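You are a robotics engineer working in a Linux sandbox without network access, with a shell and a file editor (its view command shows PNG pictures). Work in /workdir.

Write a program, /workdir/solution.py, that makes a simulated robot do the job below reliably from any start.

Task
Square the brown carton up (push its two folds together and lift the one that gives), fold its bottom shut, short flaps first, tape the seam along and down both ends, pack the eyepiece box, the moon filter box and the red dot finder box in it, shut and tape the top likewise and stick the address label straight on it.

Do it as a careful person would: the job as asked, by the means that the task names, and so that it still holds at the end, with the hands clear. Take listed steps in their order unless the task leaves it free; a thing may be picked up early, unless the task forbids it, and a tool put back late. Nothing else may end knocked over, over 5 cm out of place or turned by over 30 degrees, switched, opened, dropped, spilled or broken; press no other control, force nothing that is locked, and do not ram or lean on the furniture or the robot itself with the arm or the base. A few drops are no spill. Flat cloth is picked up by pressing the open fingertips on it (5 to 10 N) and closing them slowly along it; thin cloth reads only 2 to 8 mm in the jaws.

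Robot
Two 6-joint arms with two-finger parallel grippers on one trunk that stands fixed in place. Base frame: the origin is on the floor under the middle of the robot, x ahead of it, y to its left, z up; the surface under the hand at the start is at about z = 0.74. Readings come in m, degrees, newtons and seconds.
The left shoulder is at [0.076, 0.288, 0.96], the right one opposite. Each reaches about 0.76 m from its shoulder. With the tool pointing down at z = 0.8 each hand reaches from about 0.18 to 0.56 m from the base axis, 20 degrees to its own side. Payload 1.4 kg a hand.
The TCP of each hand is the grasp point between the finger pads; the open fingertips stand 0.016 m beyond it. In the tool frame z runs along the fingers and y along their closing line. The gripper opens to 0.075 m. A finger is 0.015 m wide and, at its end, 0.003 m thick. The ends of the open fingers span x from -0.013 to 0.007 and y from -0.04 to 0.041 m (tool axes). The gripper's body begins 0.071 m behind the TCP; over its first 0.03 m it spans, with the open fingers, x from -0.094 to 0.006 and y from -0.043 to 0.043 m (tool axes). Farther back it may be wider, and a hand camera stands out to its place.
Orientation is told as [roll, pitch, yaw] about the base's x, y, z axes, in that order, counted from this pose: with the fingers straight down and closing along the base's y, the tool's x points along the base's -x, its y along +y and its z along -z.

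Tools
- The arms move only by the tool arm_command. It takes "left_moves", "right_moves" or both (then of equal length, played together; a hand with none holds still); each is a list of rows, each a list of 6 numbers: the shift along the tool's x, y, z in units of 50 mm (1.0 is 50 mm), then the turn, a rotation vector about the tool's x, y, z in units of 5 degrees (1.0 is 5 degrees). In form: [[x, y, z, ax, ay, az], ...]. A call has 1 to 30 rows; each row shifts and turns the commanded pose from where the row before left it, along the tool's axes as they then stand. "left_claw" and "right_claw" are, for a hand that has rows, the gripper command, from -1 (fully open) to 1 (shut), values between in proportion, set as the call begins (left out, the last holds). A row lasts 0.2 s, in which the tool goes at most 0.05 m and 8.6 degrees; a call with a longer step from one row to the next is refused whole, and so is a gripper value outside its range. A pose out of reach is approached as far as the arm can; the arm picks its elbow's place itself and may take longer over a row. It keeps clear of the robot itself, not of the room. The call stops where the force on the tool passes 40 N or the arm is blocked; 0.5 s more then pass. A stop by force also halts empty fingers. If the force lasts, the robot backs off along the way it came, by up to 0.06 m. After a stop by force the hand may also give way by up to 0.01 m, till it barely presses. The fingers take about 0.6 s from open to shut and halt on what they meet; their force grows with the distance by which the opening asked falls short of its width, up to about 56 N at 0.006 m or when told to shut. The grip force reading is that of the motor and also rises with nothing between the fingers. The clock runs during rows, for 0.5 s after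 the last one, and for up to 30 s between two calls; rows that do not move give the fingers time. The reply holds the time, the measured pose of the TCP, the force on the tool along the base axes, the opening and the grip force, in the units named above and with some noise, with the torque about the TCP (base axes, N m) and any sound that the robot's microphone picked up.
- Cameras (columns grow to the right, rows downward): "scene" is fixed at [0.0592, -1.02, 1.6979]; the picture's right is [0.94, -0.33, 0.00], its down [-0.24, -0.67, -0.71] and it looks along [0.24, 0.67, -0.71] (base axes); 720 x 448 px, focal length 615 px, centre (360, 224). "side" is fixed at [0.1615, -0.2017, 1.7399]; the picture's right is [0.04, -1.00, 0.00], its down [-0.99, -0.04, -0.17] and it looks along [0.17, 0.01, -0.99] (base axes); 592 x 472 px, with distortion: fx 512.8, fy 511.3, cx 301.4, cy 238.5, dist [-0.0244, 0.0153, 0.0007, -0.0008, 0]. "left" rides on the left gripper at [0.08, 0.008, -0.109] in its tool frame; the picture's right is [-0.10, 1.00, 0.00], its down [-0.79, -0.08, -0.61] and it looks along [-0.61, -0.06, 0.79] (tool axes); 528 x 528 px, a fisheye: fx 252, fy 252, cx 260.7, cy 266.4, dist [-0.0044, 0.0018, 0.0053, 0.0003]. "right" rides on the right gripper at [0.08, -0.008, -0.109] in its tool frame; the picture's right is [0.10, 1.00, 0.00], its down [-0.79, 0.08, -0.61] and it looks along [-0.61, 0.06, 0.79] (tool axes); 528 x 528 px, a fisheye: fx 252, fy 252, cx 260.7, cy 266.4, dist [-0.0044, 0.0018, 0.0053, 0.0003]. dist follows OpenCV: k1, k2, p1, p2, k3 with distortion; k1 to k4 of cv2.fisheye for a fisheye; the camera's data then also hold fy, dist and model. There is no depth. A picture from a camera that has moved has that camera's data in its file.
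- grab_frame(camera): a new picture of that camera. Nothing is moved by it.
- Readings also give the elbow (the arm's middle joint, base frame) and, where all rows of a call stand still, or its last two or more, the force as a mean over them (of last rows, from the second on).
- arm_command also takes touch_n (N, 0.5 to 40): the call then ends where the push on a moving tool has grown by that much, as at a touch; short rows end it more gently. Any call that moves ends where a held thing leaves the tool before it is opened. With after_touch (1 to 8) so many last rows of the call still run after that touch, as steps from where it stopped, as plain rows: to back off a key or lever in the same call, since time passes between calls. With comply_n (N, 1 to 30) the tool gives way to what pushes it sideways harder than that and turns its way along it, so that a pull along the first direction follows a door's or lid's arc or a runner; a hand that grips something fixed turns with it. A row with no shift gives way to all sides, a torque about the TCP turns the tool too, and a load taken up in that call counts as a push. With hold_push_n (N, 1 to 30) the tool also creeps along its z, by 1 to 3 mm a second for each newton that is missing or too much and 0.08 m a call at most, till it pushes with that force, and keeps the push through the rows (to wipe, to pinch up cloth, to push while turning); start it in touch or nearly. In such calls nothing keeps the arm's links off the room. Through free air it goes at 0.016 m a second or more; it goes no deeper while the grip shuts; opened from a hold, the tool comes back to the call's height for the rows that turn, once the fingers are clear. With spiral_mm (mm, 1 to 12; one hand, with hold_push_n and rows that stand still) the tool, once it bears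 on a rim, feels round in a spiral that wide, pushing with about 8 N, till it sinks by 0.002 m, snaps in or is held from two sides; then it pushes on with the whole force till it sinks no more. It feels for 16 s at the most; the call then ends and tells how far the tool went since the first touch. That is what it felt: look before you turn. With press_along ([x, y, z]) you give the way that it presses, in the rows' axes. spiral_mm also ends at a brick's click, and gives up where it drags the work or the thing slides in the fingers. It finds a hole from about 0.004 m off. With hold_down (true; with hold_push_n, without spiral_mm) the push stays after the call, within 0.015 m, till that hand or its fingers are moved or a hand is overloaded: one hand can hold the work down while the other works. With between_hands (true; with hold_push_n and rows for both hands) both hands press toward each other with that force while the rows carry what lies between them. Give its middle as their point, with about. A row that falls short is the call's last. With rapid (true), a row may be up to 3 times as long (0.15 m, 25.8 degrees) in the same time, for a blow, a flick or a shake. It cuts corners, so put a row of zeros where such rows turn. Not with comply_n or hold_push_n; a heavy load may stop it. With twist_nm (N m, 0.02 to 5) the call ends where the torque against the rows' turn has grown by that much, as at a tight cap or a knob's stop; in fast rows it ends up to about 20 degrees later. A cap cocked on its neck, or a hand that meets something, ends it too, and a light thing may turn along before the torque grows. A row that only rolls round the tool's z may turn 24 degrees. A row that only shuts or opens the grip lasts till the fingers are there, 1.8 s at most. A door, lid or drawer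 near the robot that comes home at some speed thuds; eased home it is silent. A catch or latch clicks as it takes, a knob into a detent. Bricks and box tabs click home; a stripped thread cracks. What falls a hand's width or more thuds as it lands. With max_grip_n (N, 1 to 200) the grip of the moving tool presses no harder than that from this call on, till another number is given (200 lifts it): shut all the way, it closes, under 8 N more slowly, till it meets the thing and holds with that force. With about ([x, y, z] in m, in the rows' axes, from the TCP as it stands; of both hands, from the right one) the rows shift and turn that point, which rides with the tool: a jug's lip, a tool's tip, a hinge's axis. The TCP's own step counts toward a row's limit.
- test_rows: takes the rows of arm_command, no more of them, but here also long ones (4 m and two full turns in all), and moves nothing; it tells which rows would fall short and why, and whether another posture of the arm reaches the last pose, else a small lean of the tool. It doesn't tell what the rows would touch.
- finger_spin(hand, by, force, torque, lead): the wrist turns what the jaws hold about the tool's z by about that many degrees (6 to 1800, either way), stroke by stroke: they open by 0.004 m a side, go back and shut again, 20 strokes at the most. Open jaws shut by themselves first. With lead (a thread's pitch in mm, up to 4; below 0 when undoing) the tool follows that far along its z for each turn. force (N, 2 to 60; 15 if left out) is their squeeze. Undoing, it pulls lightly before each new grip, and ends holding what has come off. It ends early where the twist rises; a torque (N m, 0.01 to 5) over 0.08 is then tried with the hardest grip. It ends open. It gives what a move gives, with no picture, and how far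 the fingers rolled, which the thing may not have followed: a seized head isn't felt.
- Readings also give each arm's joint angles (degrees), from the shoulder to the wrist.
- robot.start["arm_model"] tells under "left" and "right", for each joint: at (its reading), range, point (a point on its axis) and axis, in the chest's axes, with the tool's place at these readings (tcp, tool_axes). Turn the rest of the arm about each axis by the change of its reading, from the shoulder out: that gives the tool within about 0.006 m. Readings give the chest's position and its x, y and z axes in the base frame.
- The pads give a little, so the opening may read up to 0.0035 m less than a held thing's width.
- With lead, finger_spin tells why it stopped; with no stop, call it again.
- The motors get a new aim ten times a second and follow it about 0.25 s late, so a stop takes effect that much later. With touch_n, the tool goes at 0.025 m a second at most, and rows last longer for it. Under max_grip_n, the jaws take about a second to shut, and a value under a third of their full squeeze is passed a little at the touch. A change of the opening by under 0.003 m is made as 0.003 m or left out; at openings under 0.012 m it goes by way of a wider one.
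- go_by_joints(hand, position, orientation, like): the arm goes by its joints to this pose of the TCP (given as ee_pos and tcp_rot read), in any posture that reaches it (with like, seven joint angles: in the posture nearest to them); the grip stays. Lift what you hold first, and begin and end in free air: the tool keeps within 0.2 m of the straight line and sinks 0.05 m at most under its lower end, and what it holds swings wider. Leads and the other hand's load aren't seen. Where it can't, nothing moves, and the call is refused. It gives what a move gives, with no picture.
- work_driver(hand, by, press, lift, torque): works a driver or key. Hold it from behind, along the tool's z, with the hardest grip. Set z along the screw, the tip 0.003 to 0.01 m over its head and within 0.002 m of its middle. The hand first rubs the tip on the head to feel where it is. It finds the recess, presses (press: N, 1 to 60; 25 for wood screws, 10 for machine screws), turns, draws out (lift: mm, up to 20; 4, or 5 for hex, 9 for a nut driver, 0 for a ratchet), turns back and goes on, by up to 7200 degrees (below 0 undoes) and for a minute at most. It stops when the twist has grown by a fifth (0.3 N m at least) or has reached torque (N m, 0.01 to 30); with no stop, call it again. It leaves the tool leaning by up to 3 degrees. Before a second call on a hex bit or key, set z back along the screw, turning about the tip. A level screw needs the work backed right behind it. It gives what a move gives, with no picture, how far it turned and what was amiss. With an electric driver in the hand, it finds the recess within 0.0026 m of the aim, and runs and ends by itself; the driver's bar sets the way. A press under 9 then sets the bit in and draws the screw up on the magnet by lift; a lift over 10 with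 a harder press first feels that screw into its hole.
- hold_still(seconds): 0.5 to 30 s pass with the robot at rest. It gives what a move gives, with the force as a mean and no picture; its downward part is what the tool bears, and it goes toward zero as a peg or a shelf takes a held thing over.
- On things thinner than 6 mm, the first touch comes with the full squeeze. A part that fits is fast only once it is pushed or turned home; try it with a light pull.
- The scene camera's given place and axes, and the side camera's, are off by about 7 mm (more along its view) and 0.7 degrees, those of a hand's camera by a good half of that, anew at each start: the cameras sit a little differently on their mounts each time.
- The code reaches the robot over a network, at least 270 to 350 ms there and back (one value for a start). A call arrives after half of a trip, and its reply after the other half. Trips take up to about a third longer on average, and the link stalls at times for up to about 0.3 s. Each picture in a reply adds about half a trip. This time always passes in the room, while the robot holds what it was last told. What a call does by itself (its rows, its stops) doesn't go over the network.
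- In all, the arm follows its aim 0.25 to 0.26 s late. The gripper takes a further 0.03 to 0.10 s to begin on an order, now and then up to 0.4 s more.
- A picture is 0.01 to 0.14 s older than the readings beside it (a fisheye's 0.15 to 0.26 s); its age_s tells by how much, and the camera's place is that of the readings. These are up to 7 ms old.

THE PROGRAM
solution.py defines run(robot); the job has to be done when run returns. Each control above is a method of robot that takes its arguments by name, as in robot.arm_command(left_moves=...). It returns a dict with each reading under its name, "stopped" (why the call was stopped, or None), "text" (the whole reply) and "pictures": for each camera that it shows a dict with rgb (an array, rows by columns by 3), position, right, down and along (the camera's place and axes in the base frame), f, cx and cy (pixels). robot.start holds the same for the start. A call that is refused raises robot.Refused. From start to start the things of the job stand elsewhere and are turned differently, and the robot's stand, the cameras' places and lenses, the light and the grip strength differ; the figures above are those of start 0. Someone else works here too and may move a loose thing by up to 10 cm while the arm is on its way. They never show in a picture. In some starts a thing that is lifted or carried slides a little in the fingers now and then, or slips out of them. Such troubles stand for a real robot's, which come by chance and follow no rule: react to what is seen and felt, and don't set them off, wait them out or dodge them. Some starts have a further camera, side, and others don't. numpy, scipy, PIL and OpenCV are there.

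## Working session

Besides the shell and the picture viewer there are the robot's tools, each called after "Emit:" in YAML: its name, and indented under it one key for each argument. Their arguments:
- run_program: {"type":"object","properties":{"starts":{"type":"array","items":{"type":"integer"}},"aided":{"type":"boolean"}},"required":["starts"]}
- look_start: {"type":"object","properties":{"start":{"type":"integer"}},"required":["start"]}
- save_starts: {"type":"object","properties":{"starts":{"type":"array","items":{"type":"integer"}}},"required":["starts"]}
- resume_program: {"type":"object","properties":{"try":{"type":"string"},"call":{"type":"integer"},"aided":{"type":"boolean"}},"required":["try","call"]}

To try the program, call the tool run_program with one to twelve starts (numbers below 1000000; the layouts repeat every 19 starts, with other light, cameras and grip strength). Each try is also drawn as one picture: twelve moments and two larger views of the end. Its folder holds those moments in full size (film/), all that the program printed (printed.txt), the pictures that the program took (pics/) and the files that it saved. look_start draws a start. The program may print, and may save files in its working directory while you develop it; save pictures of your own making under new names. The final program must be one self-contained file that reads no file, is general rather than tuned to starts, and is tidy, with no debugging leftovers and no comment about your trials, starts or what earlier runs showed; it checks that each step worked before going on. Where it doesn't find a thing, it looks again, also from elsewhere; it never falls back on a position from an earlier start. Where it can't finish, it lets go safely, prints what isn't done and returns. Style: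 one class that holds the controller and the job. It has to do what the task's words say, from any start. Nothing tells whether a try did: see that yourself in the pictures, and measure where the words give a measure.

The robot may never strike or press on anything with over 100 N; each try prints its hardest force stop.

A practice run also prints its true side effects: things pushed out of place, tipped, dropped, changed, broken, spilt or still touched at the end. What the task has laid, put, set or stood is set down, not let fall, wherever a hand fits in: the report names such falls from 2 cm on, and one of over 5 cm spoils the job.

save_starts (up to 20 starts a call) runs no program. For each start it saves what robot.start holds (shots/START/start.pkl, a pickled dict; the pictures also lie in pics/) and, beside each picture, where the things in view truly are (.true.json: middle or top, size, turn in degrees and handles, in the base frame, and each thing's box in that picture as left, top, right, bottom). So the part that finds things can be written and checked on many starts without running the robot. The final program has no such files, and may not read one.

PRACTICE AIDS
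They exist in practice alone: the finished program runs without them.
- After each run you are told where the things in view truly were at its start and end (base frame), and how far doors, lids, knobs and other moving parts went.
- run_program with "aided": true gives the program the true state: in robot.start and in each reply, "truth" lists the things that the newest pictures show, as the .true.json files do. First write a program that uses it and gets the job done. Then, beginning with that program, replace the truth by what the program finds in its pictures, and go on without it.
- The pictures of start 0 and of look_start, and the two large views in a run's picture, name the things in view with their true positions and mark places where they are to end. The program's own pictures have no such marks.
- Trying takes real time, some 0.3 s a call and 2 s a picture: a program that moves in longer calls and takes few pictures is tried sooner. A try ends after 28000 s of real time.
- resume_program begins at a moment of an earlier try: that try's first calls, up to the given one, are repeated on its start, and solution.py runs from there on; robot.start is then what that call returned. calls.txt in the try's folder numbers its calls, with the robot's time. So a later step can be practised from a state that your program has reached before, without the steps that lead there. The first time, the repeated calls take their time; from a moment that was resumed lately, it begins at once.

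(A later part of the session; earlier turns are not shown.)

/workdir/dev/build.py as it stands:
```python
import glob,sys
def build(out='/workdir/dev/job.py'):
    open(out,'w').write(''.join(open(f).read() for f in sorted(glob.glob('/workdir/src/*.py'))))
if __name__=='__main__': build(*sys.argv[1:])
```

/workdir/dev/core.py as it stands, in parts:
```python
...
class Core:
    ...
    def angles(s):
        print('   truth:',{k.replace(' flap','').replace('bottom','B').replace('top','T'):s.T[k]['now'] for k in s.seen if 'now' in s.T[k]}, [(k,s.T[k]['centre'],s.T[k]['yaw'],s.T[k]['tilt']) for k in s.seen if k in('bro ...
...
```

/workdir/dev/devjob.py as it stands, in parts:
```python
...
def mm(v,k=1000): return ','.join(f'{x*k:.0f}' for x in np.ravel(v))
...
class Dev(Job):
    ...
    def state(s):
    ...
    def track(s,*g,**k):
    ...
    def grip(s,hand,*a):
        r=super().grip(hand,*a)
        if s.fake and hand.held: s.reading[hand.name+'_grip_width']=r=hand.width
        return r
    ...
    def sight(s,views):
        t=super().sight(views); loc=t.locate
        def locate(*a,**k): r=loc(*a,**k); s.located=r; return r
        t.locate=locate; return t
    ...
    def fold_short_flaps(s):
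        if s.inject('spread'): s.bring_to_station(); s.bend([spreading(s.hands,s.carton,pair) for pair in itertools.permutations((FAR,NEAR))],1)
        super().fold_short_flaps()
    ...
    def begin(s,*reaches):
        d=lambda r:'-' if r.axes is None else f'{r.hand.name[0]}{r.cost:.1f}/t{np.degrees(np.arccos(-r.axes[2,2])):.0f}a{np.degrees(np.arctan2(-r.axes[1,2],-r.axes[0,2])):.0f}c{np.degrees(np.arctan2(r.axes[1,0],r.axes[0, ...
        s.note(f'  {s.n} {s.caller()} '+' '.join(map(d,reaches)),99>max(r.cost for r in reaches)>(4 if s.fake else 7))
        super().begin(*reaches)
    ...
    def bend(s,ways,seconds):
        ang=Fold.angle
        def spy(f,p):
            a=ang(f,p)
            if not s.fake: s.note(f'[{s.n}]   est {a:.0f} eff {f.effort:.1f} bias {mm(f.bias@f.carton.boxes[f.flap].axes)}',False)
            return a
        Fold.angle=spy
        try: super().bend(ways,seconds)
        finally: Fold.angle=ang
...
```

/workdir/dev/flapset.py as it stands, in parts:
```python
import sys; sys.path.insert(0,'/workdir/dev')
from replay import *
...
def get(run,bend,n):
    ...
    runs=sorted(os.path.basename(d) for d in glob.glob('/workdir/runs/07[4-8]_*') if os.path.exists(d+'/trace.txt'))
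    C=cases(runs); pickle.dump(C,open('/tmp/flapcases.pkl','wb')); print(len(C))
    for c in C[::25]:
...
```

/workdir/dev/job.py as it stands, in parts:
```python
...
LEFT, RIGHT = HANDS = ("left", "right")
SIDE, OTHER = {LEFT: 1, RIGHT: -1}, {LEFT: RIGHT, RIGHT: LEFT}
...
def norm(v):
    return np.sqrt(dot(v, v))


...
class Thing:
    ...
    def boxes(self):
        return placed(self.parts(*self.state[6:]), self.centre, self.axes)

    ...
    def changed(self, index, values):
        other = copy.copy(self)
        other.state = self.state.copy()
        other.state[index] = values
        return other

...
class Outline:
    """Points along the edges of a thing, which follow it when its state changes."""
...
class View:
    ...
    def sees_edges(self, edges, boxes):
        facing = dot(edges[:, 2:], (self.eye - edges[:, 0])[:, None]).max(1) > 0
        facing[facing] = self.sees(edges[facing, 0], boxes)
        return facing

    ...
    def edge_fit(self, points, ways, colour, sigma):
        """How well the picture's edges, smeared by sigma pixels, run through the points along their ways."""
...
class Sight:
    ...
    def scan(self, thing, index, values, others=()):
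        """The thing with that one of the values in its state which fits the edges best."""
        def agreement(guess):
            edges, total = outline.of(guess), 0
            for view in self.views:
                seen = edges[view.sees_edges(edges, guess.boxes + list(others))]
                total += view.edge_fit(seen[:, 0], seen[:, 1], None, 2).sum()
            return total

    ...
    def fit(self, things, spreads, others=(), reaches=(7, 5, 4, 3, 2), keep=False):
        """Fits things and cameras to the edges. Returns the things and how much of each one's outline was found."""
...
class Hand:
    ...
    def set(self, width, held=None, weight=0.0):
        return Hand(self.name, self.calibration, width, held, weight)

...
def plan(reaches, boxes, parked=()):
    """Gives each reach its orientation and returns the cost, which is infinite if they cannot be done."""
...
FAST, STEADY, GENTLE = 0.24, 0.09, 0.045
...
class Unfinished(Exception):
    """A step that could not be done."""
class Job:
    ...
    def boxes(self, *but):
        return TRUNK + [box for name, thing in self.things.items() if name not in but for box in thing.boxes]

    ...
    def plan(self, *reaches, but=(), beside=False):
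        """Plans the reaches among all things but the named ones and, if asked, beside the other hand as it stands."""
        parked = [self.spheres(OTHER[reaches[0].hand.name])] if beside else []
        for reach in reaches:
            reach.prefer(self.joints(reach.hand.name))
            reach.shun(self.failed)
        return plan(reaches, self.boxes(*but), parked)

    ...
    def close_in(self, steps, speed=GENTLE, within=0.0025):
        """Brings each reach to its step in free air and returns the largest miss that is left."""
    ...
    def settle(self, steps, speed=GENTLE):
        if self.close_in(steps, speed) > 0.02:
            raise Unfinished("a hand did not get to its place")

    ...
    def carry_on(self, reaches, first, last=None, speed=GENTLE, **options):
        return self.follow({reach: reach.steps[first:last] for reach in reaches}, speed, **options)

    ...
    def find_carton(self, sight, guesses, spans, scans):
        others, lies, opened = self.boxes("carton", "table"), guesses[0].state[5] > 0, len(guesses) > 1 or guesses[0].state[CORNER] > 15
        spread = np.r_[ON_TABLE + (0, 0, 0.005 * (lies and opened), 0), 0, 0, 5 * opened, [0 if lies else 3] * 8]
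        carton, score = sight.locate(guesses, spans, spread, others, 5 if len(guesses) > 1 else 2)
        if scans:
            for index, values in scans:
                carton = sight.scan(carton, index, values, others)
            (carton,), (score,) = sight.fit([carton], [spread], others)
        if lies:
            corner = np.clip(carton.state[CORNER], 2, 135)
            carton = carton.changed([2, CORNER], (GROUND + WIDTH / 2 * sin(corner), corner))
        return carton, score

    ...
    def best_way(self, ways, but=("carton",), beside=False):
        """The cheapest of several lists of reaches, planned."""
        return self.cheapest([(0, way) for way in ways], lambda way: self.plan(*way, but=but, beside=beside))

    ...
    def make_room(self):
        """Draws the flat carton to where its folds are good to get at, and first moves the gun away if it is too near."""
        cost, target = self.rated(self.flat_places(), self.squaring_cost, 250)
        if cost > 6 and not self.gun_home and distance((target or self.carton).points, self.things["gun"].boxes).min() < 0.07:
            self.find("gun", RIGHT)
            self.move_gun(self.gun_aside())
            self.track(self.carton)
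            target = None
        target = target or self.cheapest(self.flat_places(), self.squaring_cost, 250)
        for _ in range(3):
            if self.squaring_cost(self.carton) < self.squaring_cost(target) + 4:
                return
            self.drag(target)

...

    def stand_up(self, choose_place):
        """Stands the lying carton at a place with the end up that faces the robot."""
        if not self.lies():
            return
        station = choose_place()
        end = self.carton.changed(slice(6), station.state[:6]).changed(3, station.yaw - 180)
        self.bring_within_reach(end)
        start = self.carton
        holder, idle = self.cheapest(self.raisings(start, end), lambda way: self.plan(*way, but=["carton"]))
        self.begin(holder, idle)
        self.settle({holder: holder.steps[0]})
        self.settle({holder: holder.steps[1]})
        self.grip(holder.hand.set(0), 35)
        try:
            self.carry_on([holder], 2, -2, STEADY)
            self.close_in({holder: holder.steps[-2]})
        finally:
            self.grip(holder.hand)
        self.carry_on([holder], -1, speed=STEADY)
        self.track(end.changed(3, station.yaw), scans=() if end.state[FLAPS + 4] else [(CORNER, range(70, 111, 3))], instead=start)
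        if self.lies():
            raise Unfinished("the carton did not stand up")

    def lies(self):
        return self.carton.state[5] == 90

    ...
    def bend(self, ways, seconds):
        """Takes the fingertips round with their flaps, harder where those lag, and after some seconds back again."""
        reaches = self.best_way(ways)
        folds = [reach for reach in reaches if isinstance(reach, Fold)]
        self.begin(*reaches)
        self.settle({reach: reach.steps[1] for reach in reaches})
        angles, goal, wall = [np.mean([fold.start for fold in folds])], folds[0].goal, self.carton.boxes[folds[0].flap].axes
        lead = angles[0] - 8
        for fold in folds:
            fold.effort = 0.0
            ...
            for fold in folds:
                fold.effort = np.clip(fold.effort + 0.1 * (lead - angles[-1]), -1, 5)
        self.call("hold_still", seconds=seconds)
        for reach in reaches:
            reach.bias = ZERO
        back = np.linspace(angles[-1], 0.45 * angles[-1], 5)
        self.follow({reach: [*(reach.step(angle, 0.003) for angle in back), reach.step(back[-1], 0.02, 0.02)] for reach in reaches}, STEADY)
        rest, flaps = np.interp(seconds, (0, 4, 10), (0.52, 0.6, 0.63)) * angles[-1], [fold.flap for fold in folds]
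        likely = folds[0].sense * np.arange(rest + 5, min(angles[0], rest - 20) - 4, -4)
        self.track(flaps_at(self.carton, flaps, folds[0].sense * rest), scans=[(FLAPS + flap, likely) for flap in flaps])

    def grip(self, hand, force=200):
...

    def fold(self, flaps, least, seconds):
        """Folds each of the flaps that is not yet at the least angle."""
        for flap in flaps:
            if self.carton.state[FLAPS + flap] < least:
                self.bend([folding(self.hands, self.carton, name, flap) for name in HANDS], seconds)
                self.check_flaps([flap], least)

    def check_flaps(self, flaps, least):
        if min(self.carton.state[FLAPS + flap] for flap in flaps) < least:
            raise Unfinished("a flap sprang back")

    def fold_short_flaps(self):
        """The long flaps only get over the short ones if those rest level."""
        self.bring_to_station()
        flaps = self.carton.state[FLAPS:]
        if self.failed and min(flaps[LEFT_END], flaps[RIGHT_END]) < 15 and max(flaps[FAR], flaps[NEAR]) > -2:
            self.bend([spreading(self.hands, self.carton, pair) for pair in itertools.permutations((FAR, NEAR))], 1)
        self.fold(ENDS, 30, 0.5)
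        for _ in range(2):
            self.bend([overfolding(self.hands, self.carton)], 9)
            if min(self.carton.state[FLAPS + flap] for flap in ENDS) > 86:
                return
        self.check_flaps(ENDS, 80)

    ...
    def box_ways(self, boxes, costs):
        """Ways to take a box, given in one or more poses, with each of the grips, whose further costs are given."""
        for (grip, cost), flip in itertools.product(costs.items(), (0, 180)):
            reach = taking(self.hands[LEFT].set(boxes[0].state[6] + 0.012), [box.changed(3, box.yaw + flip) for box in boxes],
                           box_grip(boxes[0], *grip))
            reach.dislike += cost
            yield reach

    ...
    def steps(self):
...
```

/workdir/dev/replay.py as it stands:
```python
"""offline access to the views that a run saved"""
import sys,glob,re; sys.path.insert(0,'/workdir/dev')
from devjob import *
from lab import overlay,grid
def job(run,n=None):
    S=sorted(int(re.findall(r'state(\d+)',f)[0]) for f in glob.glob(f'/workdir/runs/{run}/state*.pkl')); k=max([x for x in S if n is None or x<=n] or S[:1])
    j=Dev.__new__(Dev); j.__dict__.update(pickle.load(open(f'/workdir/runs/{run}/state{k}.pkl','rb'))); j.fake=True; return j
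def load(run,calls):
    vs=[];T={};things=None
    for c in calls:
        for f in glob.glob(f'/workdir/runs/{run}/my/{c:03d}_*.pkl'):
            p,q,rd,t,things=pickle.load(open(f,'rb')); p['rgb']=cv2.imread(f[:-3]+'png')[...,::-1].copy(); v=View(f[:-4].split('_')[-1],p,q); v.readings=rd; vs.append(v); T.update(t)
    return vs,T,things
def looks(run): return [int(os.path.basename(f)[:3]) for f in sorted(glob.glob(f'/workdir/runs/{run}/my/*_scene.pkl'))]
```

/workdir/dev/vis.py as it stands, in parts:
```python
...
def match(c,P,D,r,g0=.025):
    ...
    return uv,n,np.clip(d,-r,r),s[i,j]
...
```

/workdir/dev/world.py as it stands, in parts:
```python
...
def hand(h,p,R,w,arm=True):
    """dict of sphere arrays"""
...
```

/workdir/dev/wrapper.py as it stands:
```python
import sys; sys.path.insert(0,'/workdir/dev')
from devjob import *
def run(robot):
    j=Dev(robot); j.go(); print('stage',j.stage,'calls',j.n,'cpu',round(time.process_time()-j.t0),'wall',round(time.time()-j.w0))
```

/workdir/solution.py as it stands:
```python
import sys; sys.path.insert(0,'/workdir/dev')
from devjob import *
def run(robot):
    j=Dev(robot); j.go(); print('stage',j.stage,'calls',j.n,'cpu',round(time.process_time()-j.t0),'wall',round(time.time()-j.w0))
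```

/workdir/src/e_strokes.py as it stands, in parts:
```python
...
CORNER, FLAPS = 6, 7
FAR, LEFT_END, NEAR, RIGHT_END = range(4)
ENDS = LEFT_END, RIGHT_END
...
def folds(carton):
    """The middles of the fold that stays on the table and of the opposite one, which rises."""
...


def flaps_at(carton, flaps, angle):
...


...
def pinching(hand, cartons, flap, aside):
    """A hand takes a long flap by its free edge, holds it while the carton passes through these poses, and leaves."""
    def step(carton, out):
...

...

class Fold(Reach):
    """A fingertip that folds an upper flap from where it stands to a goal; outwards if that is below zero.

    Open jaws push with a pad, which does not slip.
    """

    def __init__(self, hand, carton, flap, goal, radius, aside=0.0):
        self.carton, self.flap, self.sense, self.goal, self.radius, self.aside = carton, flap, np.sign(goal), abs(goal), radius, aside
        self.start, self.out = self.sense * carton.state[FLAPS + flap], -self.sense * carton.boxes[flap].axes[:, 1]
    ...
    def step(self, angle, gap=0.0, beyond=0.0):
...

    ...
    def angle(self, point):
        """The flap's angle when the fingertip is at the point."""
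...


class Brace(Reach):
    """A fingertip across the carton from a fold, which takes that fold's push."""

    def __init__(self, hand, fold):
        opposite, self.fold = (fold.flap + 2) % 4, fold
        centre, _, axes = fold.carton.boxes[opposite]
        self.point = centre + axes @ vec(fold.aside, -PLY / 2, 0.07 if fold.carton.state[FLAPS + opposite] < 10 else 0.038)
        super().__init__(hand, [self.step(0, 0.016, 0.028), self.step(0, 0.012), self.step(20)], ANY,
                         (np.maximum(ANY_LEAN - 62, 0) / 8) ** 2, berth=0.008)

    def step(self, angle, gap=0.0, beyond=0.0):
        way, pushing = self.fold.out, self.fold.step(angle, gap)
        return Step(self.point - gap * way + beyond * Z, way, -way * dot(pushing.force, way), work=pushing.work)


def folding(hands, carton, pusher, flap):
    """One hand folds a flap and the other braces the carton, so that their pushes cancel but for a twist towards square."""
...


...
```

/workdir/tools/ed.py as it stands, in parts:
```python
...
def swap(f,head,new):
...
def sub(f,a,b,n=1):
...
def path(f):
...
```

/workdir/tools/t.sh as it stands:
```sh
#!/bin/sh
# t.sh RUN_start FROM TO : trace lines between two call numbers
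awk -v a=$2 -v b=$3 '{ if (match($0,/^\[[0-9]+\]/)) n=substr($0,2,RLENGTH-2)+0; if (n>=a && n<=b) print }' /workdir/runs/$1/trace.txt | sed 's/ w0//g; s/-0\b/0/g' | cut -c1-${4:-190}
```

View /workdir/v/m.png

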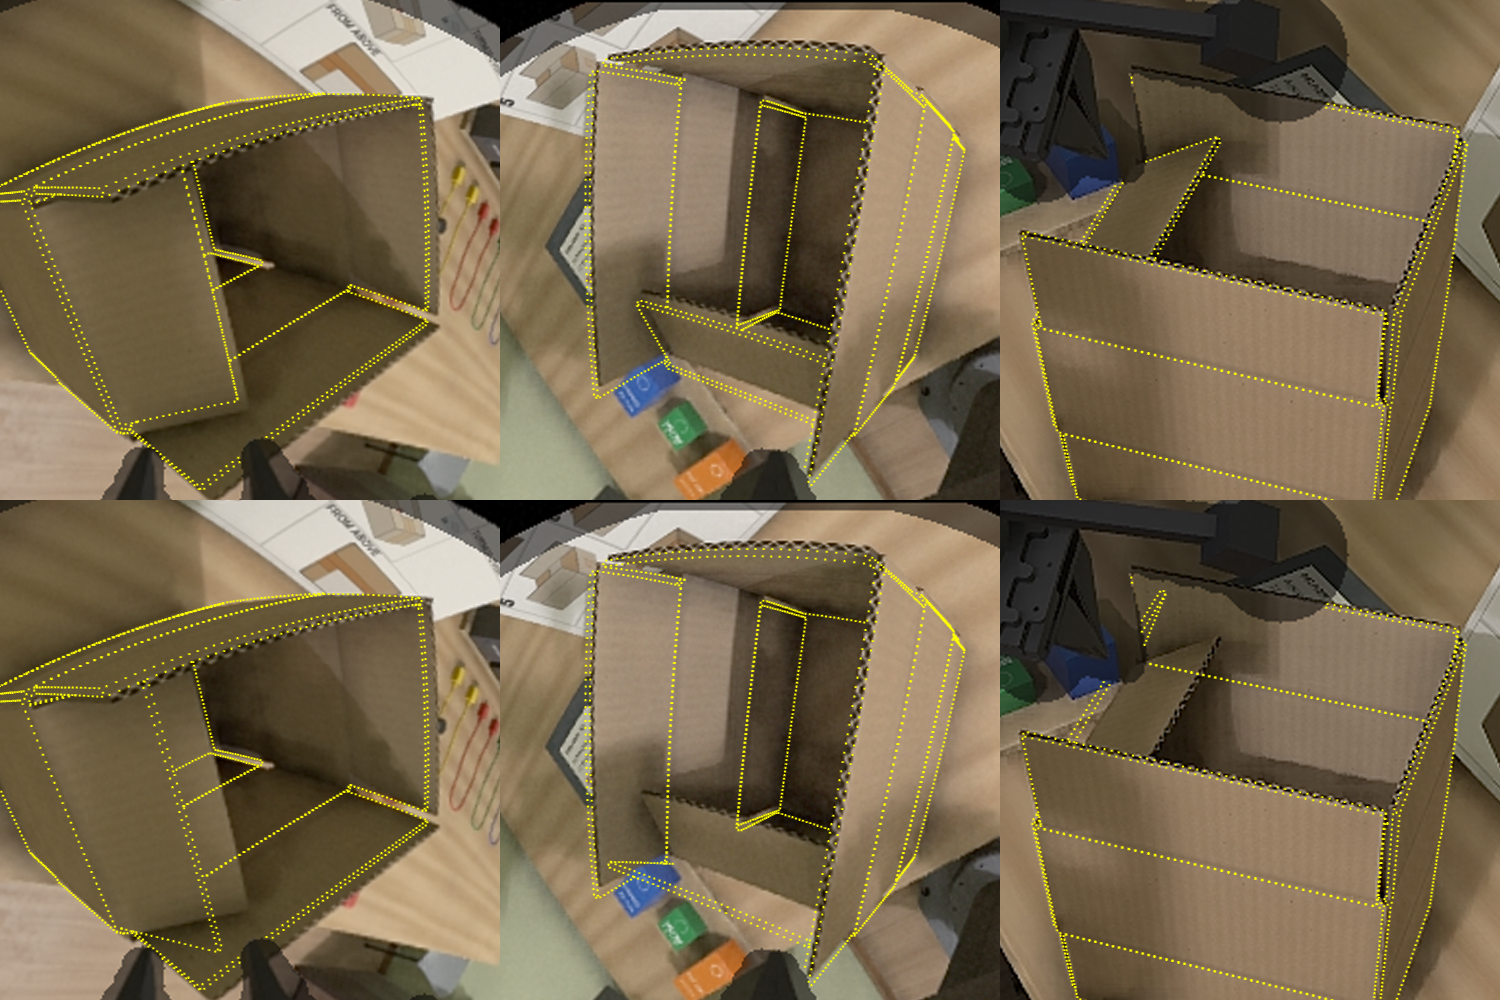

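```bash
cd /workdir && cat > /tmp/g2.py <<'E'
import sys; sys.path.insert(0,'/workdir/dev')
from flapset import *
part=int(sys.argv[1]); C=pickle.load(open('/tmp/flapcases.pkl','rb'))
R0=sum((pickle.load(open(f'/tmp/flap{p}.pkl','rb')) for p in (0,1)),[])
hard=[r['case'] for r in R0 if max(max(abs(a-t),abs(l-t),abs(b-t)) for a,l,b,t in zip(r['A'],r['located'],r['B'],r['true']))>5]
C=(hard+[r['case'] for r in R0 if r['case'] not in hard][::3])[part::2]
def curve(sight,thing,index,values,others):
    outline=Outline(thing,0.012); o=[]
    for v in values:
        g=thing.changed(index,v); e=outline.of(g); t=np.zeros(4)
        for view in sight.views:
            seen=e[view.sees_edges(e,g.boxes+others)]
            for i,k in enumerate((0,.002,.003,.0045)):
                t[i]+=view.edge_fit(seen[:,0],seen[:,1],None,max(2,round(k*view.focus[0]/norm(thing.centre+.07*Z-view.eye)))).sum()
        o.append(t)
    return np.array(o)
R=[]
for c in C:
    j,vs,g,flaps,vals,truth,T=get(*c)
    if g.state[FLAPS+flaps[0]]<0: continue
    s=Job.sight(j,vs); others=j.boxes('carton','table'); spread=np.r_[ON_TABLE,0,0,5,[3]*8]
    c0,sc=s.locate([g],(0.035,0.035,10),spread,others,2)
    wide=np.arange(116,-12,-4)
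    r={'case':c,'flaps':flaps,'true':[truth[f] for f in flaps],'guess':g.state[FLAPS+flaps[0]],'sc':sc,'located':[c0.state[FLAPS+f] for f in flaps],'vals':vals}
    r['curves']=[curve(s,c0,FLAPS+f,wide,others) for f in flaps]
    r['fits']=[]
    (c1,),(r['sc1'],)=s.fit([c0],[spread],others)
    for f,cu in zip(flaps,r['curves']):
        d={}
        for a in {wide[i] for i in cu.argmax(0)}|{wide[i] for i in cu[wide<=vals[0]+2].argmax(0)+(wide>vals[0]+2).sum()}:
            if abs(a-c0.state[FLAPS+f])>5:
                (b,),(sb,)=s.fit([c0.changed(FLAPS+f,a)],[spread],others); d[a]=(b.state[FLAPS+f],sb)
        r['fits'].append(d)
    R.append(r); pickle.dump(R,open(f'/tmp/flapb{part}.pkl','wb'))
E
export OMP_NUM_THREADS=1 OPENBLAS_NUM_THREADS=1; python /tmp/g2.py 0 > /tmp/o0 2>&1 & python /tmp/g2.py 1 > /tmp/o1 2>&1; wait; cat /tmp/o0 /tmp/o1
cat > /tmp/g3.py <<'E'
import pickle,numpy as np
R=sum((pickle.load(open(f'/tmp/flapb{p}.pkl','rb')) for p in (0,1)),[]); print(len(R))
wide=np.arange(116,-12,-4); rows=[]
for r in R:
    for i,f in enumerate(r['flaps']):
        c=r['curves'][i]; best=wide[c.argmax(0)]; t=r['true'][i]
        rows.append([t,r['located'][i],*best])
        if max(abs(best-t))>9 or abs(r['located'][i]-t)>9: print(r['case'],f,'true',round(t),'guess',round(r['guess']),'loc',round(r['located'][i]),round(r['sc1'],3),best,{int(a):(round(b),round(float(s),3)) for a,(b,s) in r['fits'][i].items()})
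M=np.array(rows)
for k in range(1,6): e=M[:,k]-M[:,0]; print(k,np.median(abs(e)).round(1),(abs(e)>6).sum(),(abs(e)>12).sum(),len(e))
E
python /tmp/g3.py
```

```text
119
('074_start8', 95, 114) 1 true 84 guess 95 loc 93 0.624 [ 96  96 104  88] {104: (103, 0.59)}
('076_start127', 125, 139) 3 true 25 guess 58 loc 57 0.477 [88 88 88 88] {88: (88, 0.48), 8: (9, 0.487), 12: (12, 0.484), 0: (-1, 0.484)}
('078_start141', 59, 75) 1 true 56 guess 53 loc 54 0.54 [24 24 64 64] {64: (64, 0.549), 24: (25, 0.539)}
('078_start143', 77, 95) 3 true 51 guess 51 loc 51 0.566 [100 100 100 100] {100: (102, 0.539)}
('074_start2', 102, 122) 1 true 97 guess 96 loc 98 0.595 [112 112 112 104] {112: (111, 0.539), 104: (104, 0.55)}
('074_start2', 102, 122) 3 true 86 guess 96 loc 97 0.595 [104 104  88  88] {104: (104, 0.582), 88: (88, 0.608)}
('076_start127', 144, 158) 3 true 23 guess 57 loc 57 0.498 [100 100 100 100] {24: (25, 0.517), 100: (100, 0.522), 20: (22, 0.511)}
('077_start127', 396, 417) 3 true 74 guess 87 loc 87 0.577 [72 72 72 72] {72: (72, 0.606)}
('077_start140', 97, 117) 3 true 84 guess 94 loc 95 0.549 [80 80 80 80] {80: (81, 0.569)}
('074_start1', 78, 98) 3 true 59 guess 58 loc 57 0.628 [108 108  56  56] {108: (108, 0.606)}
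('076_start127', 225, 249) 3 true 77 guess 76 loc 75 0.502 [ 4  4  4 96] {96: (98, 0.494), 0: (2, 0.461), 4: (5, 0.473)}
('078_start129', 418, 435) 1 true 53 guess 51 loc 53 0.56 [112 112 116  52] {112: (113, 0.522), 116: (117, 0.521)}
('076_start127', 204, 220) 1 true 86 guess 59 loc 60 0.507 [92 92 88 88] {88: (90, 0.549), 16: (17, 0.505), 92: (91, 0.548)}
('076_start127', 204, 220) 3 true 77 guess 59 loc 59 0.507 [80 80 80 84] {80: (80, 0.529), 8: (7, 0.507), 84: (83, 0.527)}
('078_start138', 400, 418) 3 true 89 guess 78 loc 79 0.584 [88 88 88 88] {88: (89, 0.606), 84: (88, 0.608)}
('078_start141', 140, 158) 1 true 112 guess 95 loc 94 0.551 [108 108 108 108] {100: (101, 0.562), 108: (113, 0.574), 84: (85, 0.567)}
('078_start141', 140, 158) 3 true -2 guess 95 loc 96 0.551 [ 0  0 -8 88] {0: (-1, 0.584), -8: (-7, 0.569), 88: (88, 0.55)}
('077_start127', 444, 460) 1 true 105 guess 79 loc 82 0.61 [100 100 100 108] {108: (103, 0.662), 100: (100, 0.656)}
('078_start139', 138, 160) 0 true 31 guess 53 loc 52 0.622 [28 28 28 28] {28: (30, 0.66)}
('076_start132', 91, 111) 3 true 54 guess 55 loc 54 0.62 [112 112 112 112] {112: (114, 0.596)}
1 1.0 25 9 158
2 2.6 16 11 158
3 2.6 16 11 158
4 2.5 17 8 158
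5 2.1 16 6 158
```

```bash
cd /workdir && cp -r src /tmp/src_078 && diff /tmp/src_077/e_strokes.py src/e_strokes.py | head -80; diff /tmp/src_077/g_job.py src/g_job.py | grep -n -A12 "fold.start\|rest, flaps" | head -60; cat tools/ed.py
```

```text
155c155,158
<     """A fingertip that folds an upper flap from where it stands to a goal. Open jaws push with a pad, which does not slip."""
---
>     """A fingertip that folds an upper flap from where it stands to a goal; outwards if that is below zero.
> 
>     Open jaws push with a pad, which does not slip.
>     """
158,159c161,162
<         self.carton, self.flap, self.goal, self.radius, self.aside = carton, flap, goal, radius, aside
<         self.start, self.out = carton.state[FLAPS + flap], -carton.boxes[flap].axes[:, 1]
---
>         self.carton, self.flap, self.sense, self.goal, self.radius, self.aside = carton, flap, np.sign(goal), abs(goal), radius, aside
>         self.start, self.out = self.sense * carton.state[FLAPS + flap], -self.sense * carton.boxes[flap].axes[:, 1]
162c165
<         steps += [self.step(angle) for angle in np.linspace(self.start + 15, goal, 5)]
---
>         steps += [self.step(angle) for angle in np.linspace(self.start + 15, self.goal, 5)]
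168a172,176
>     def folded(self, angle):
>         """The carton's boxes with the flap at this angle, the flap's middle, and its axes with y towards the fingertip."""
>         boxes = flaps_at(self.carton, [self.flap], self.sense * angle).boxes
>         return boxes, boxes[4 + self.flap].centre, boxes[4 + self.flap].axes * vec(self.sense, self.sense, 1)
> 
170,171c178
<         boxes = flaps_at(self.carton, [self.flap], angle).boxes
<         centre, _, axes = boxes[4 + self.flap]
---
>         boxes, centre, axes = self.folded(angle)
183c190
<         centre, _, axes = flaps_at(self.carton, [self.flap], 0).boxes[4 + self.flap]
---
>         _, centre, axes = self.folded(0)
214a222,226
> def spreading(hands, carton, flaps):
>     """The two hands bend the long flaps out, so that the short ones can pass between them."""
>     return [Fold(hands[name].set(0), carton, flap, -24, 0.06) for name, flap in zip(HANDS, flaps)]
> 
> 
286a299,304
> 
> 
> def tipping(hand, box, way):
>     """A fingertip that tips a box over this way."""
>     top = box.centre + (box.state[8] / 2 - 0.009) * Z
>     return Reach(hand.set(0), [Step(top + along * way + up * Z, way) for along, up in ((-0.03, 0.04), (-0.03, 0), (0.016, 0), (0.01, 0.04))], ANY)
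"""helpers for editing src: swap(file, 'def name', new_text) replaces one def/class block"""
import re
def swap(f,head,new):
    p=path(f); L=open(p).read().split('\n')
    idx=[i for i,l in enumerate(L) if l.strip().startswith(head+'(') or l.strip().startswith(head+':')]; assert len(idx)==1,(head,idx)
    i=idx[0]; ind=len(L[i])-len(L[i].lstrip()); j=i+1
    while j<len(L) and (not L[j].strip() or len(L[j])-len(L[j].lstrip())>ind): j+=1
    while not L[j-1].strip(): j-=1
    while L[i-1].strip().startswith('@'): i-=1
    if not new.strip():
        while j<len(L) and not L[j].strip(): j+=1
    L[i:j]=new.strip('\n').split('\n') if new.strip() else []
    open(p,'w').write('\n'.join(L))
def sub(f,a,b,n=1):
    p=path(f); s=open(p).read(); assert s.count(a)>=1 and (n!=1 or s.count(a)==1),(a,s.count(a)); open(p,'w').write(s.replace(a,b))
def add(f,new): open(path(f),'a').write(new)
def path(f):
    import glob
    return '/workdir/'+f if '/' in f else glob.glob('/workdir/src/'+f+'*')[0]
```

```bash
cd /workdir && grep -n "bend\|track" runs/077_start129/trace.txt | grep -v "^[0-9]*:\[" | tail -22 | cut -c1-150; a=$(grep "^== .* 10 t" runs/077_start129/trace.txt | awk '{print $2}'); tools/t.sh 077_start129 $a $((a+70)) 200 | grep -E "est|track|T=" | cut -c1-170 | head -60
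```

```text
485:  track 448 sc61 at 385,-157,793 y125 err -5,-2,0 y-1.0 W93/88 fl 0,0,5,-1 {'bT': 4, 'lB': 90, 'fB': 90, 'bB': 90, 'rB': 90} guess 5,-7,0 y0
486:  448 bend l0.5/t36a82c24 r0.5/t45a-103c-144
503:  track 462 sc58 at 391,-154,793 y125 err -3,1,0 y-0.7 W92/88 fl 3,1,2,-1 {'bT': 4, 'lB': 90, 'fB': 90, 'bB': 90, 'rB': 90} guess 6,3,0 y0
507:  track 467 sc61 at 390,-154,793 y125 err -4,0,0 y-0.7 W92/88 fl 1,1,3,-0 {'bT': 4, 'lB': 90, 'fB': 90, 'bB': 90, 'rB': 90} guess -1,-1,0 y-0
508:  467 bend l3.6/t27a-170c-132 r1.0/t27a-110c178
525:  track 481 sc59 at 396,-151,793 y127 err -3,5,0 y-0.4 W92/88 fl 3,1,1,-1 {'bT': 4, 'lB': 90, 'fB': 90, 'bB': 90, 'rB': 90} guess 5,3,0 y1
529:  track 486 sc59 at 395,-152,793 y126 err -4,4,0 y-0.5 W92/88 fl 4,3,1,-2 {'bT': 4, 'lB': 90, 'fB': 90, 'bB': 90, 'rB': 90} guess -0,-0,0 y-0
530:  486 bend l5.4/t36a67c41 r1.6/t63a-100c160
547:  track 500 sc54 at 389,-158,793 y130 err -5,2,0 y0.2 W92/88 fl 3,2,2,-1 {'bT': 4, 'lB': 90, 'fB': 90, 'bB': 90, 'rB': 90} guess -6,-6,0 y4
551:  track 505 sc56 at 389,-159,793 y130 err -5,1,0 y-0.1 W92/88 fl 2,2,3,-1 {'bT': 4, 'lB': 90, 'fB': 90, 'bB': 90, 'rB': 90} guess -0,-1,0 y-0
552:  505 bend l6.9/t27a90c57 r0.3/t18a-90c121
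571:  track 521 sc54 at 390,-161,793 y129 err -7,1,0 y-2.0 W92/88 fl 2,-2,4,-0 {'bT': 5, 'lB': 90, 'fB': 90, 'bB': 90, 'rB': 90} guess 1,-2,0 y-1
575:  track 526 sc53 at 390,-163,793 y130 err -7,-1,0 y-0.8 W92/88 fl 2,-1,4,0 {'bT': 5, 'lB': 90, 'fB': 90, 'bB': 90, 'rB': 90} guess 1,-2,0 y1
576:  526 bend l7.7/t27a-170c-148 r0.6/t63a-100c102
593:  track 540 sc27,60 at 369,-124,793 y110 err -5,-1,0 y-0.7 W92/88 fl 1,-3,6,2 {'bT': 5, 'lB': 90, 'fB': 90, 'bB': 90, 'rB': 90} guess -22,38,0 y-2
597:  track 545 sc59 at 369,-125,793 y110 err -5,-2,0 y-0.7 W92/88 fl 2,-3,7,1 {'bT': 5, 'lB': 90, 'fB': 90, 'bB': 90, 'rB': 90} guess -0,-1,0 y0
613:  track 561 sc60 at 382,-152,793 y127 err -6,-1,0 y-0.2 W91/88 fl 3,-2,6,2 {'bT': 5, 'lB': 90, 'fB': 90, 'bB': 90, 'rB': 90} guess 2,-2,0 y2
614:  561 bend l9.8/t36a176c-129 r1.0/t18a-90c74
633:  track 577 sc60 at 384,-151,793 y127 err -7,-0,0 y-0.7 W92/88 fl 3,2,7,0 {'bT': 5, 'lB': 90, 'fB': 90, 'bB': 90, 'rB': 90} guess 2,0,0 y0
637:  track 582 sc59 at 384,-152,793 y127 err -7,-1,0 y-0.7 W92/88 fl 1,1,7,0 {'bT': 5, 'lB': 90, 'fB': 90, 'bB': 90, 'rB': 90} guess 0,-1,0 y-0
638:  582 bend l11.7/t45a64c20 r1.7/t63a-121c164
656:  track 597 sc55 at 390,-151,793 y127 err -3,-1,0 y-2.1 W94/88 fl 0,-1,5,1 {'bT': 5, 'lB': 90, 'fB': 90, 'bB': 90, 'rB': 90} guess 6,1,0 y-0
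  track 448 sc61 at 385,-157,793 y125 err -5,-2,0 y-1.0 W93/88 fl 0,0,5,-1 {'bT': 4, 'lB': 90, 'fB': 90, 'bB': 90, 'rB': 90} guess 5,-7,0 y0
[451] 919 bend |l 332,-75,921 e-15,16,-10 F-4,6,1 w30 |r 439,-256,869 e16,-15,-8 F2,-5,0 rT=2 lT=2
[451]   est 9 eff 0.0 bias 0,0,1
[452]   est 7 eff 0.1 bias 1,2,1
[453]   est 6 eff 1.6 bias 1,-3,1
[454]   est 5 eff 3.3 bias 1,-8,2
[455]   est 5 eff 5.0 bias 2,-12,3
[456]   est 4 eff 5.0 bias 4,-15,4
  track 462 sc58 at 391,-154,793 y125 err -3,1,0 y0.7 W92/88 fl 3,1,2,-1 {'bT': 4, 'lB': 90, 'fB': 90, 'bB': 90, 'rB': 90} guess 6,3,0 y0
  track 467 sc61 at 390,-154,793 y125 err -4,0,0 y0.7 W92/88 fl 1,1,3,0 {'bT': 4, 'lB': 90, 'fB': 90, 'bB': 90, 'rB': 90} guess -1,-1,0 y0
[470]   est 9 eff 0.0 bias 0,-1,1
[471]   est 7 eff 0.0 bias -1,1,1
[472]   est 6 eff 1.8 bias -1,0,2
[473]   est 5 eff 3.5 bias -1,-1,2
[474]   est 4 eff 5.0 bias -1,-3,3
[475]   est 3 eff 5.0 bias -1,-5,4
  track 481 sc59 at 396,-151,793 y127 err -3,5,0 y0.4 W92/88 fl 3,1,1,-1 {'bT': 4, 'lB': 90, 'fB': 90, 'bB': 90, 'rB': 90} guess 5,3,0 y1
  track 486 sc59 at 395,-152,793 y126 err -4,4,0 y0.5 W92/88 fl 4,3,1,-2 {'bT': 4, 'lB': 90, 'fB': 90, 'bB': 90, 'rB': 90} guess 0,0,0 y0
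[489]   est 8 eff 0.0 bias 1,-1,1
[490]   est 7 eff 0.3 bias 5,-1,2
[491]   est 7 eff 2.0 bias 10,-1,3
[492]   est 6 eff 3.6 bias 15,-1,4
[493]   est 6 eff 5.0 bias 20,-1,6
[494]   est 6 eff 5.0 bias 25,-1,7
  track 500 sc54 at 389,-158,793 y130 err -5,2,0 y0.2 W92/88 fl 3,2,2,-1 {'bT': 4, 'lB': 90, 'fB': 90, 'bB': 90, 'rB': 90} guess -6,-6,0 y4
  track 505 sc56 at 389,-159,793 y130 err -5,1,0 y0.1 W92/88 fl 2,2,3,-1 {'bT': 4, 'lB': 90, 'fB': 90, 'bB': 90, 'rB': 90} guess 0,-1,0 y0
```

```bash
cd /workdir && python - <<'E'
import sys; sys.path.insert(0,'tools')
from ed import *
old=open('/tmp/src_077/e_strokes.py').read()
swap('e','class Fold',old[old.index('class Fold('):old.index('class Brace(')].rstrip())
swap('e','def spreading','''
def spreading(hands, carton, flaps, aside):
    """Each hand takes a long flap, this far towards its own end, and bends it out."""
    cartons = [carton, *(flaps_at(carton, flaps, angle) for angle in (-14, -28, -8))]
    return [pinching(hands[name], cartons, flap, aside * SIDE[name] * (1 if flap == FAR else -1)) for name, flap in zip(HANDS, flaps)]
''')
sub('g','''        self.begin(holder, idle)
        self.settle({holder: holder.steps[0]})
        self.settle({holder: holder.steps[1]})
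        self.grip(holder.hand.set(0), 35)
        try:
            self.carry_on([holder], 2, -2, STEADY)
            self.close_in({holder: holder.steps[-2]})
        finally:
            self.grip(holder.hand)
        self.carry_on([holder], -1, speed=STEADY)
''','''        self.begin(holder, idle)
        with self.pinch(holder):
            self.carry_on([holder], 2, -2, STEADY)
            self.close_in({holder: holder.steps[-2]})
''')
sub('g','''    def stand_up(self, choose_place):''','''    @contextlib.contextmanager
    def pinch(self, *reaches):
        """Takes hold of flaps at the second steps of the reaches; afterwards lets go and leaves."""
        for index in (0, 1):
            self.settle({reach: reach.steps[index] for reach in reaches})
        try:
            for reach in reaches:
                self.grip(reach.hand.set(0), 35)
            yield
        finally:
            for reach in reaches:
                self.grip(reach.hand)
        self.carry_on(reaches, -1, speed=STEADY)

    def stand_up(self, choose_place):''')
sub('g','''"""Takes the fingertips round with their flaps, harder where those lag, and after some seconds back again."""''',
'''"""Takes the fingertips round with their flaps, harder where those lag, and after some seconds back. Returns the angle felt."""''')
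sub('g','''        likely = folds[0].sense * np.arange(rest + 5, min(angles[0], rest - 20) - 4, -4)
        self.track(flaps_at(self.carton, flaps, folds[0].sense * rest), scans=[(FLAPS + flap, likely) for flap in flaps])
''','''        self.track(flaps_at(self.carton, flaps, rest), scans=[(FLAPS + flap, np.arange(-4, rest + 25, 4)) for flap in flaps])
        return angles[-1]
''')
swap('g','def fold','''
    def fold(self, flaps, least, seconds):
        """Folds each of the flaps that is not yet at the least angle."""
        for flap in flaps:
            if self.carton.state[FLAPS + flap] < least:
                felt = self.bend([folding(self.hands, self.carton, name, flap) for name in HANDS], seconds)
                if flap in ENDS and felt < 15 and max(self.carton.state[FLAPS + FAR], self.carton.state[FLAPS + NEAR]) > -3:
                    self.spread()
                self.check_flaps([flap], least)

    def spread(self):
        """Bends the long flaps out, so that the short ones no longer catch on them."""
        reaches = self.best_way([spreading(self.hands, self.carton, flaps, aside)
                                 for flaps in itertools.permutations((FAR, NEAR)) for aside in (0, 0.04)])
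        self.begin(*reaches)
        with self.pinch(*reaches):
            self.carry_on(reaches, 2, -1)
        self.track(flaps_at(self.carton, (FAR, NEAR), -7), scans=[(FLAPS + flap, range(-28, 9, 4)) for flap in (FAR, NEAR)])
''')
sub('g','''        flaps = self.carton.state[FLAPS:]
        if self.failed and min(flaps[LEFT_END], flaps[RIGHT_END]) < 15 and max(flaps[FAR], flaps[NEAR]) > -2:
            self.bend([spreading(self.hands, self.carton, pair) for pair in itertools.permutations((FAR, NEAR))], 1)
''','')
sub('g','''raise Unfinished("a flap sprang back")''','''raise Unfinished("a flap is not folded far enough")''')
sub('g','''                    self.track(self.carton)
                step()''','''                    self.track(self.carton, scans=[(FLAPS + flap, range(-28, 113, 4)) for flap in range(4) if not self.lies()])
                step()''')
sub('f','''        if scans:
            for index, values in scans:
                carton = sight.scan(carton, index, values, others)
            (carton,), (score,) = sight.fit([carton], [spread], others)
''','''        for index, values in scans:
            other = sight.scan(carton, index, values, others)
            if abs(other.state[index] - carton.state[index]) > 4:
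                ((carton,), (score,)), ((other,), (better,)) = (sight.fit([each], [spread], others) for each in (carton, other))
                if better > score + 0.005:
                    carton, score = other, better
''')
sub('c','''                total += view.edge_fit(seen[:, 0], seen[:, 1], None, 2).sum()
''','''                sigma = max(2, round(0.003 * view.focus[0] / norm(thing.centre - view.eye)))
                total += view.edge_fit(seen[:, 0], seen[:, 1], None, sigma).sum()
''')
sub('g','''self.hands[LEFT].set(boxes[0].state[6] + 0.012)''','''self.hands[LEFT].set(boxes[0].state[6] + 0.008 + 0.3 * boxes[0].state[8])''')
sub('dev/devjob.py','''s.bend([spreading(s.hands,s.carton,pair) for pair in itertools.permutations((FAR,NEAR))],1)''','s.spread()')
sub('dev/devjob.py','''        try: super().bend(ways,seconds)''','''        try: return super().bend(ways,seconds)''')
E
grep -n "scans" src/*.py | cut -c1-200; python dev/build.py; cat tools/dry.sh; cat dev/dryrun.py | head -50
```

```text
src/f_control.py:284:    def find_carton(self, sight, guesses, spans, scans):
src/f_control.py:288:        for index, values in scans:
src/f_control.py:299:    def track(self, *guesses, scans=(), instead=None, sides=SIDES, away=0.21):
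src/f_control.py:300:        """Finds the carton near one of the guesses, or else as it is instead; scans holds (index, values) for unsure angles."""
src/f_control.py:305:                fits += [self.find_carton(sight, guesses, spans, scans)] + [self.find_carton(sight, [each], spans, ()) for each in [instead] if each]
src/g_job.py:236:        self.track(end.changed(3, station.yaw), scans=() if end.state[FLAPS + 4] else [(CORNER, range(70, 111, 3))], instead=start)
src/g_job.py:302:        self.track(flaps_at(self.carton, flaps, rest), scans=[(FLAPS + flap, np.arange(-4, rest + 25, 4)) for flap in flaps])
src/g_job.py:328:        self.track(flaps_at(self.carton, (FAR, NEAR), -7), scans=[(FLAPS + flap, range(-28, 9, 4)) for flap in (FAR, NEAR)])
src/g_job.py:639:        sight = self.track(shut, scans=[(FLAPS + flap, range(90, 39, -10)) for flap in (FAR, NEAR)],
src/g_job.py:771:                    self.track(self.carton, scans=[(FLAPS + flap, range(-28, 113, 4)) for flap in range(4) if not self.lies()])
#!/bin/sh
# dry.sh LAYOUTS_A LAYOUTS_B STEPS [width]
cd /workdir; python dev/dryrun.py $1 $3 > /tmp/o1 2>&1 &
python dev/dryrun.py $2 $3 > /tmp/o2 2>&1; wait
cat /tmp/o1 /tmp/o2 | grep -v "^==" | tr '\n' ' ' | sed -E 's/LAYOUT/\n/g; s/  */ /g; s#/t[0-9]+a-?[0-9]+c-?[0-9]+##g; s/ [0-9]+ ([a-z_]{3,6}) ([lr][0-9i])/ \1 \2/g' | cut -c1-${4:-300}
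"""python dev/dryrun.py LAYOUTS[:AFTER_STAGE] [LAST] - kinematic dry run"""
import sys; sys.path.insert(0,'/workdir/dev')
from fake import *; from devjob import *
def dry(n,stage): return pickle.load(open(f'/tmp/dry/{n}_{stage}.pkl','rb'))
if __name__=='__main__':
  for a in sys.argv[1].split(','):
    n,*st=map(int,a.split(':'))
    print('LAYOUT',n); j=dry(n,st[0]) if st else Dev(Fake(n)); j.t0=time.process_time(); ok=j.go(None,int(sys.argv[2]) if len(sys.argv)>2 else 99); print('->',ok,j.stage,round(j.reading['time']),j.n,round(time.process_time()-j.t0),flush=True)
```

```bash
cd /workdir && ls /tmp/dry | grep -E "_(2|10)\.pkl" | tr '\n' ' '; cat > /tmp/g5.py <<'E'
import sys; sys.path.insert(0,'/workdir/dev')
from replay import *
for d in sorted(glob.glob('/workdir/runs/078_*'))[::2]+['/workdir/runs/077_start129']:
    run=os.path.basename(d)
    for l in open(d+'/trace.txt'):
        m=re.match(r'== (\d+) (2|10) ',l)
        if m:
            j=job(run,int(m[1])); o=[]
            for flaps in itertools.permutations((FAR,NEAR)):
                for aside in (0,.04):
                    w=spreading(j.hands,j.carton,flaps,aside); o.append(round(j.plan(*w,but=['carton']),1))
            print(run,m[2],mm(j.carton.centre),round(j.carton.yaw),*o)
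E
python /tmp/g5.py
```

```text
0_10.pkl 0_2.pkl 10_10.pkl 10_2.pkl 11_10.pkl 11_2.pkl 12_2.pkl 13_2.pkl 14_2.pkl 15_10.pkl 15_2.pkl 16_2.pkl 17_10.pkl 17_2.pkl 18_2.pkl 1_10.pkl 1_2.pkl 2_10.pkl 2_2.pkl 3_2.pkl 4_10.pkl 4_2.pkl 5_2.pkl 6_10.pkl 6_2.pkl 7_10.pkl 7_2.pkl 8_10.pkl 8_2.pkl 078_start127 2 403,-118,866 132 4.1 2.0 inf inf
078_start129 2 389,-193,866 125 1.5 1.0 inf inf
078_start129 10 347,-192,793 106 1.4 1.9 inf inf
078_start135 2 389,-129,866 129 inf 5.0 inf inf
078_start137 2 403,-121,866 132 3.1 1.9 inf inf
078_start137 10 378,-69,793 125 1.5 1.3 inf inf
078_start139 2 386,-188,866 125 3.8 2.2 inf inf
078_start139 10 320,-153,793 105 1.2 1.1 inf inf
078_start142 2 429,-142,866 132 1.4 2.1 inf inf
078_start142 10 402,-89,793 144 1.4 1.3 inf inf
077_start129 2 386,-192,866 126 0.8 1.0 inf inf
077_start129 10 344,-190,793 104 1.8 2.0 inf inf
```

```bash
cd /workdir && python - <<'E'
import sys; sys.path.insert(0,'tools')
from ed import *
swap('e','def spreading','''
def spreading(hands, carton, aside):
    """Each hand takes a long flap, this far towards its own end, and bends it out."""
    cartons = [carton, *(flaps_at(carton, (FAR, NEAR), angle) for angle in (-14, -28, -8))]
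    return [pinching(hands[name], cartons, flap, aside) for name, flap in zip(HANDS, (FAR, NEAR))]
''')
sub('g','''        reaches = self.best_way([spreading(self.hands, self.carton, flaps, aside)
                                 for flaps in itertools.permutations((FAR, NEAR)) for aside in (0, 0.04)])
''','''        reaches = self.best_way([spreading(self.hands, self.carton, aside) for aside in (0, 0.04)])
''')
E
python dev/build.py && echo '{"135":"spread","136":"spread"}' > dev/inject.json && cp dev/wrapper.py solution.py && tools/dry.sh 0:2 7:2 10 400
```

```text
 0 bend r4.0 l0.0 take r4.9 swing to 490,-180,818 y-70 take l8.4 lower_ l4.1 -> True 10 528 336 29 
 7 bend l0.5 r6.4 swing to 520,-160,818 y-90 stand_ l4.1 r0.4 take l7.3 -> True 10 533 328 37 
```

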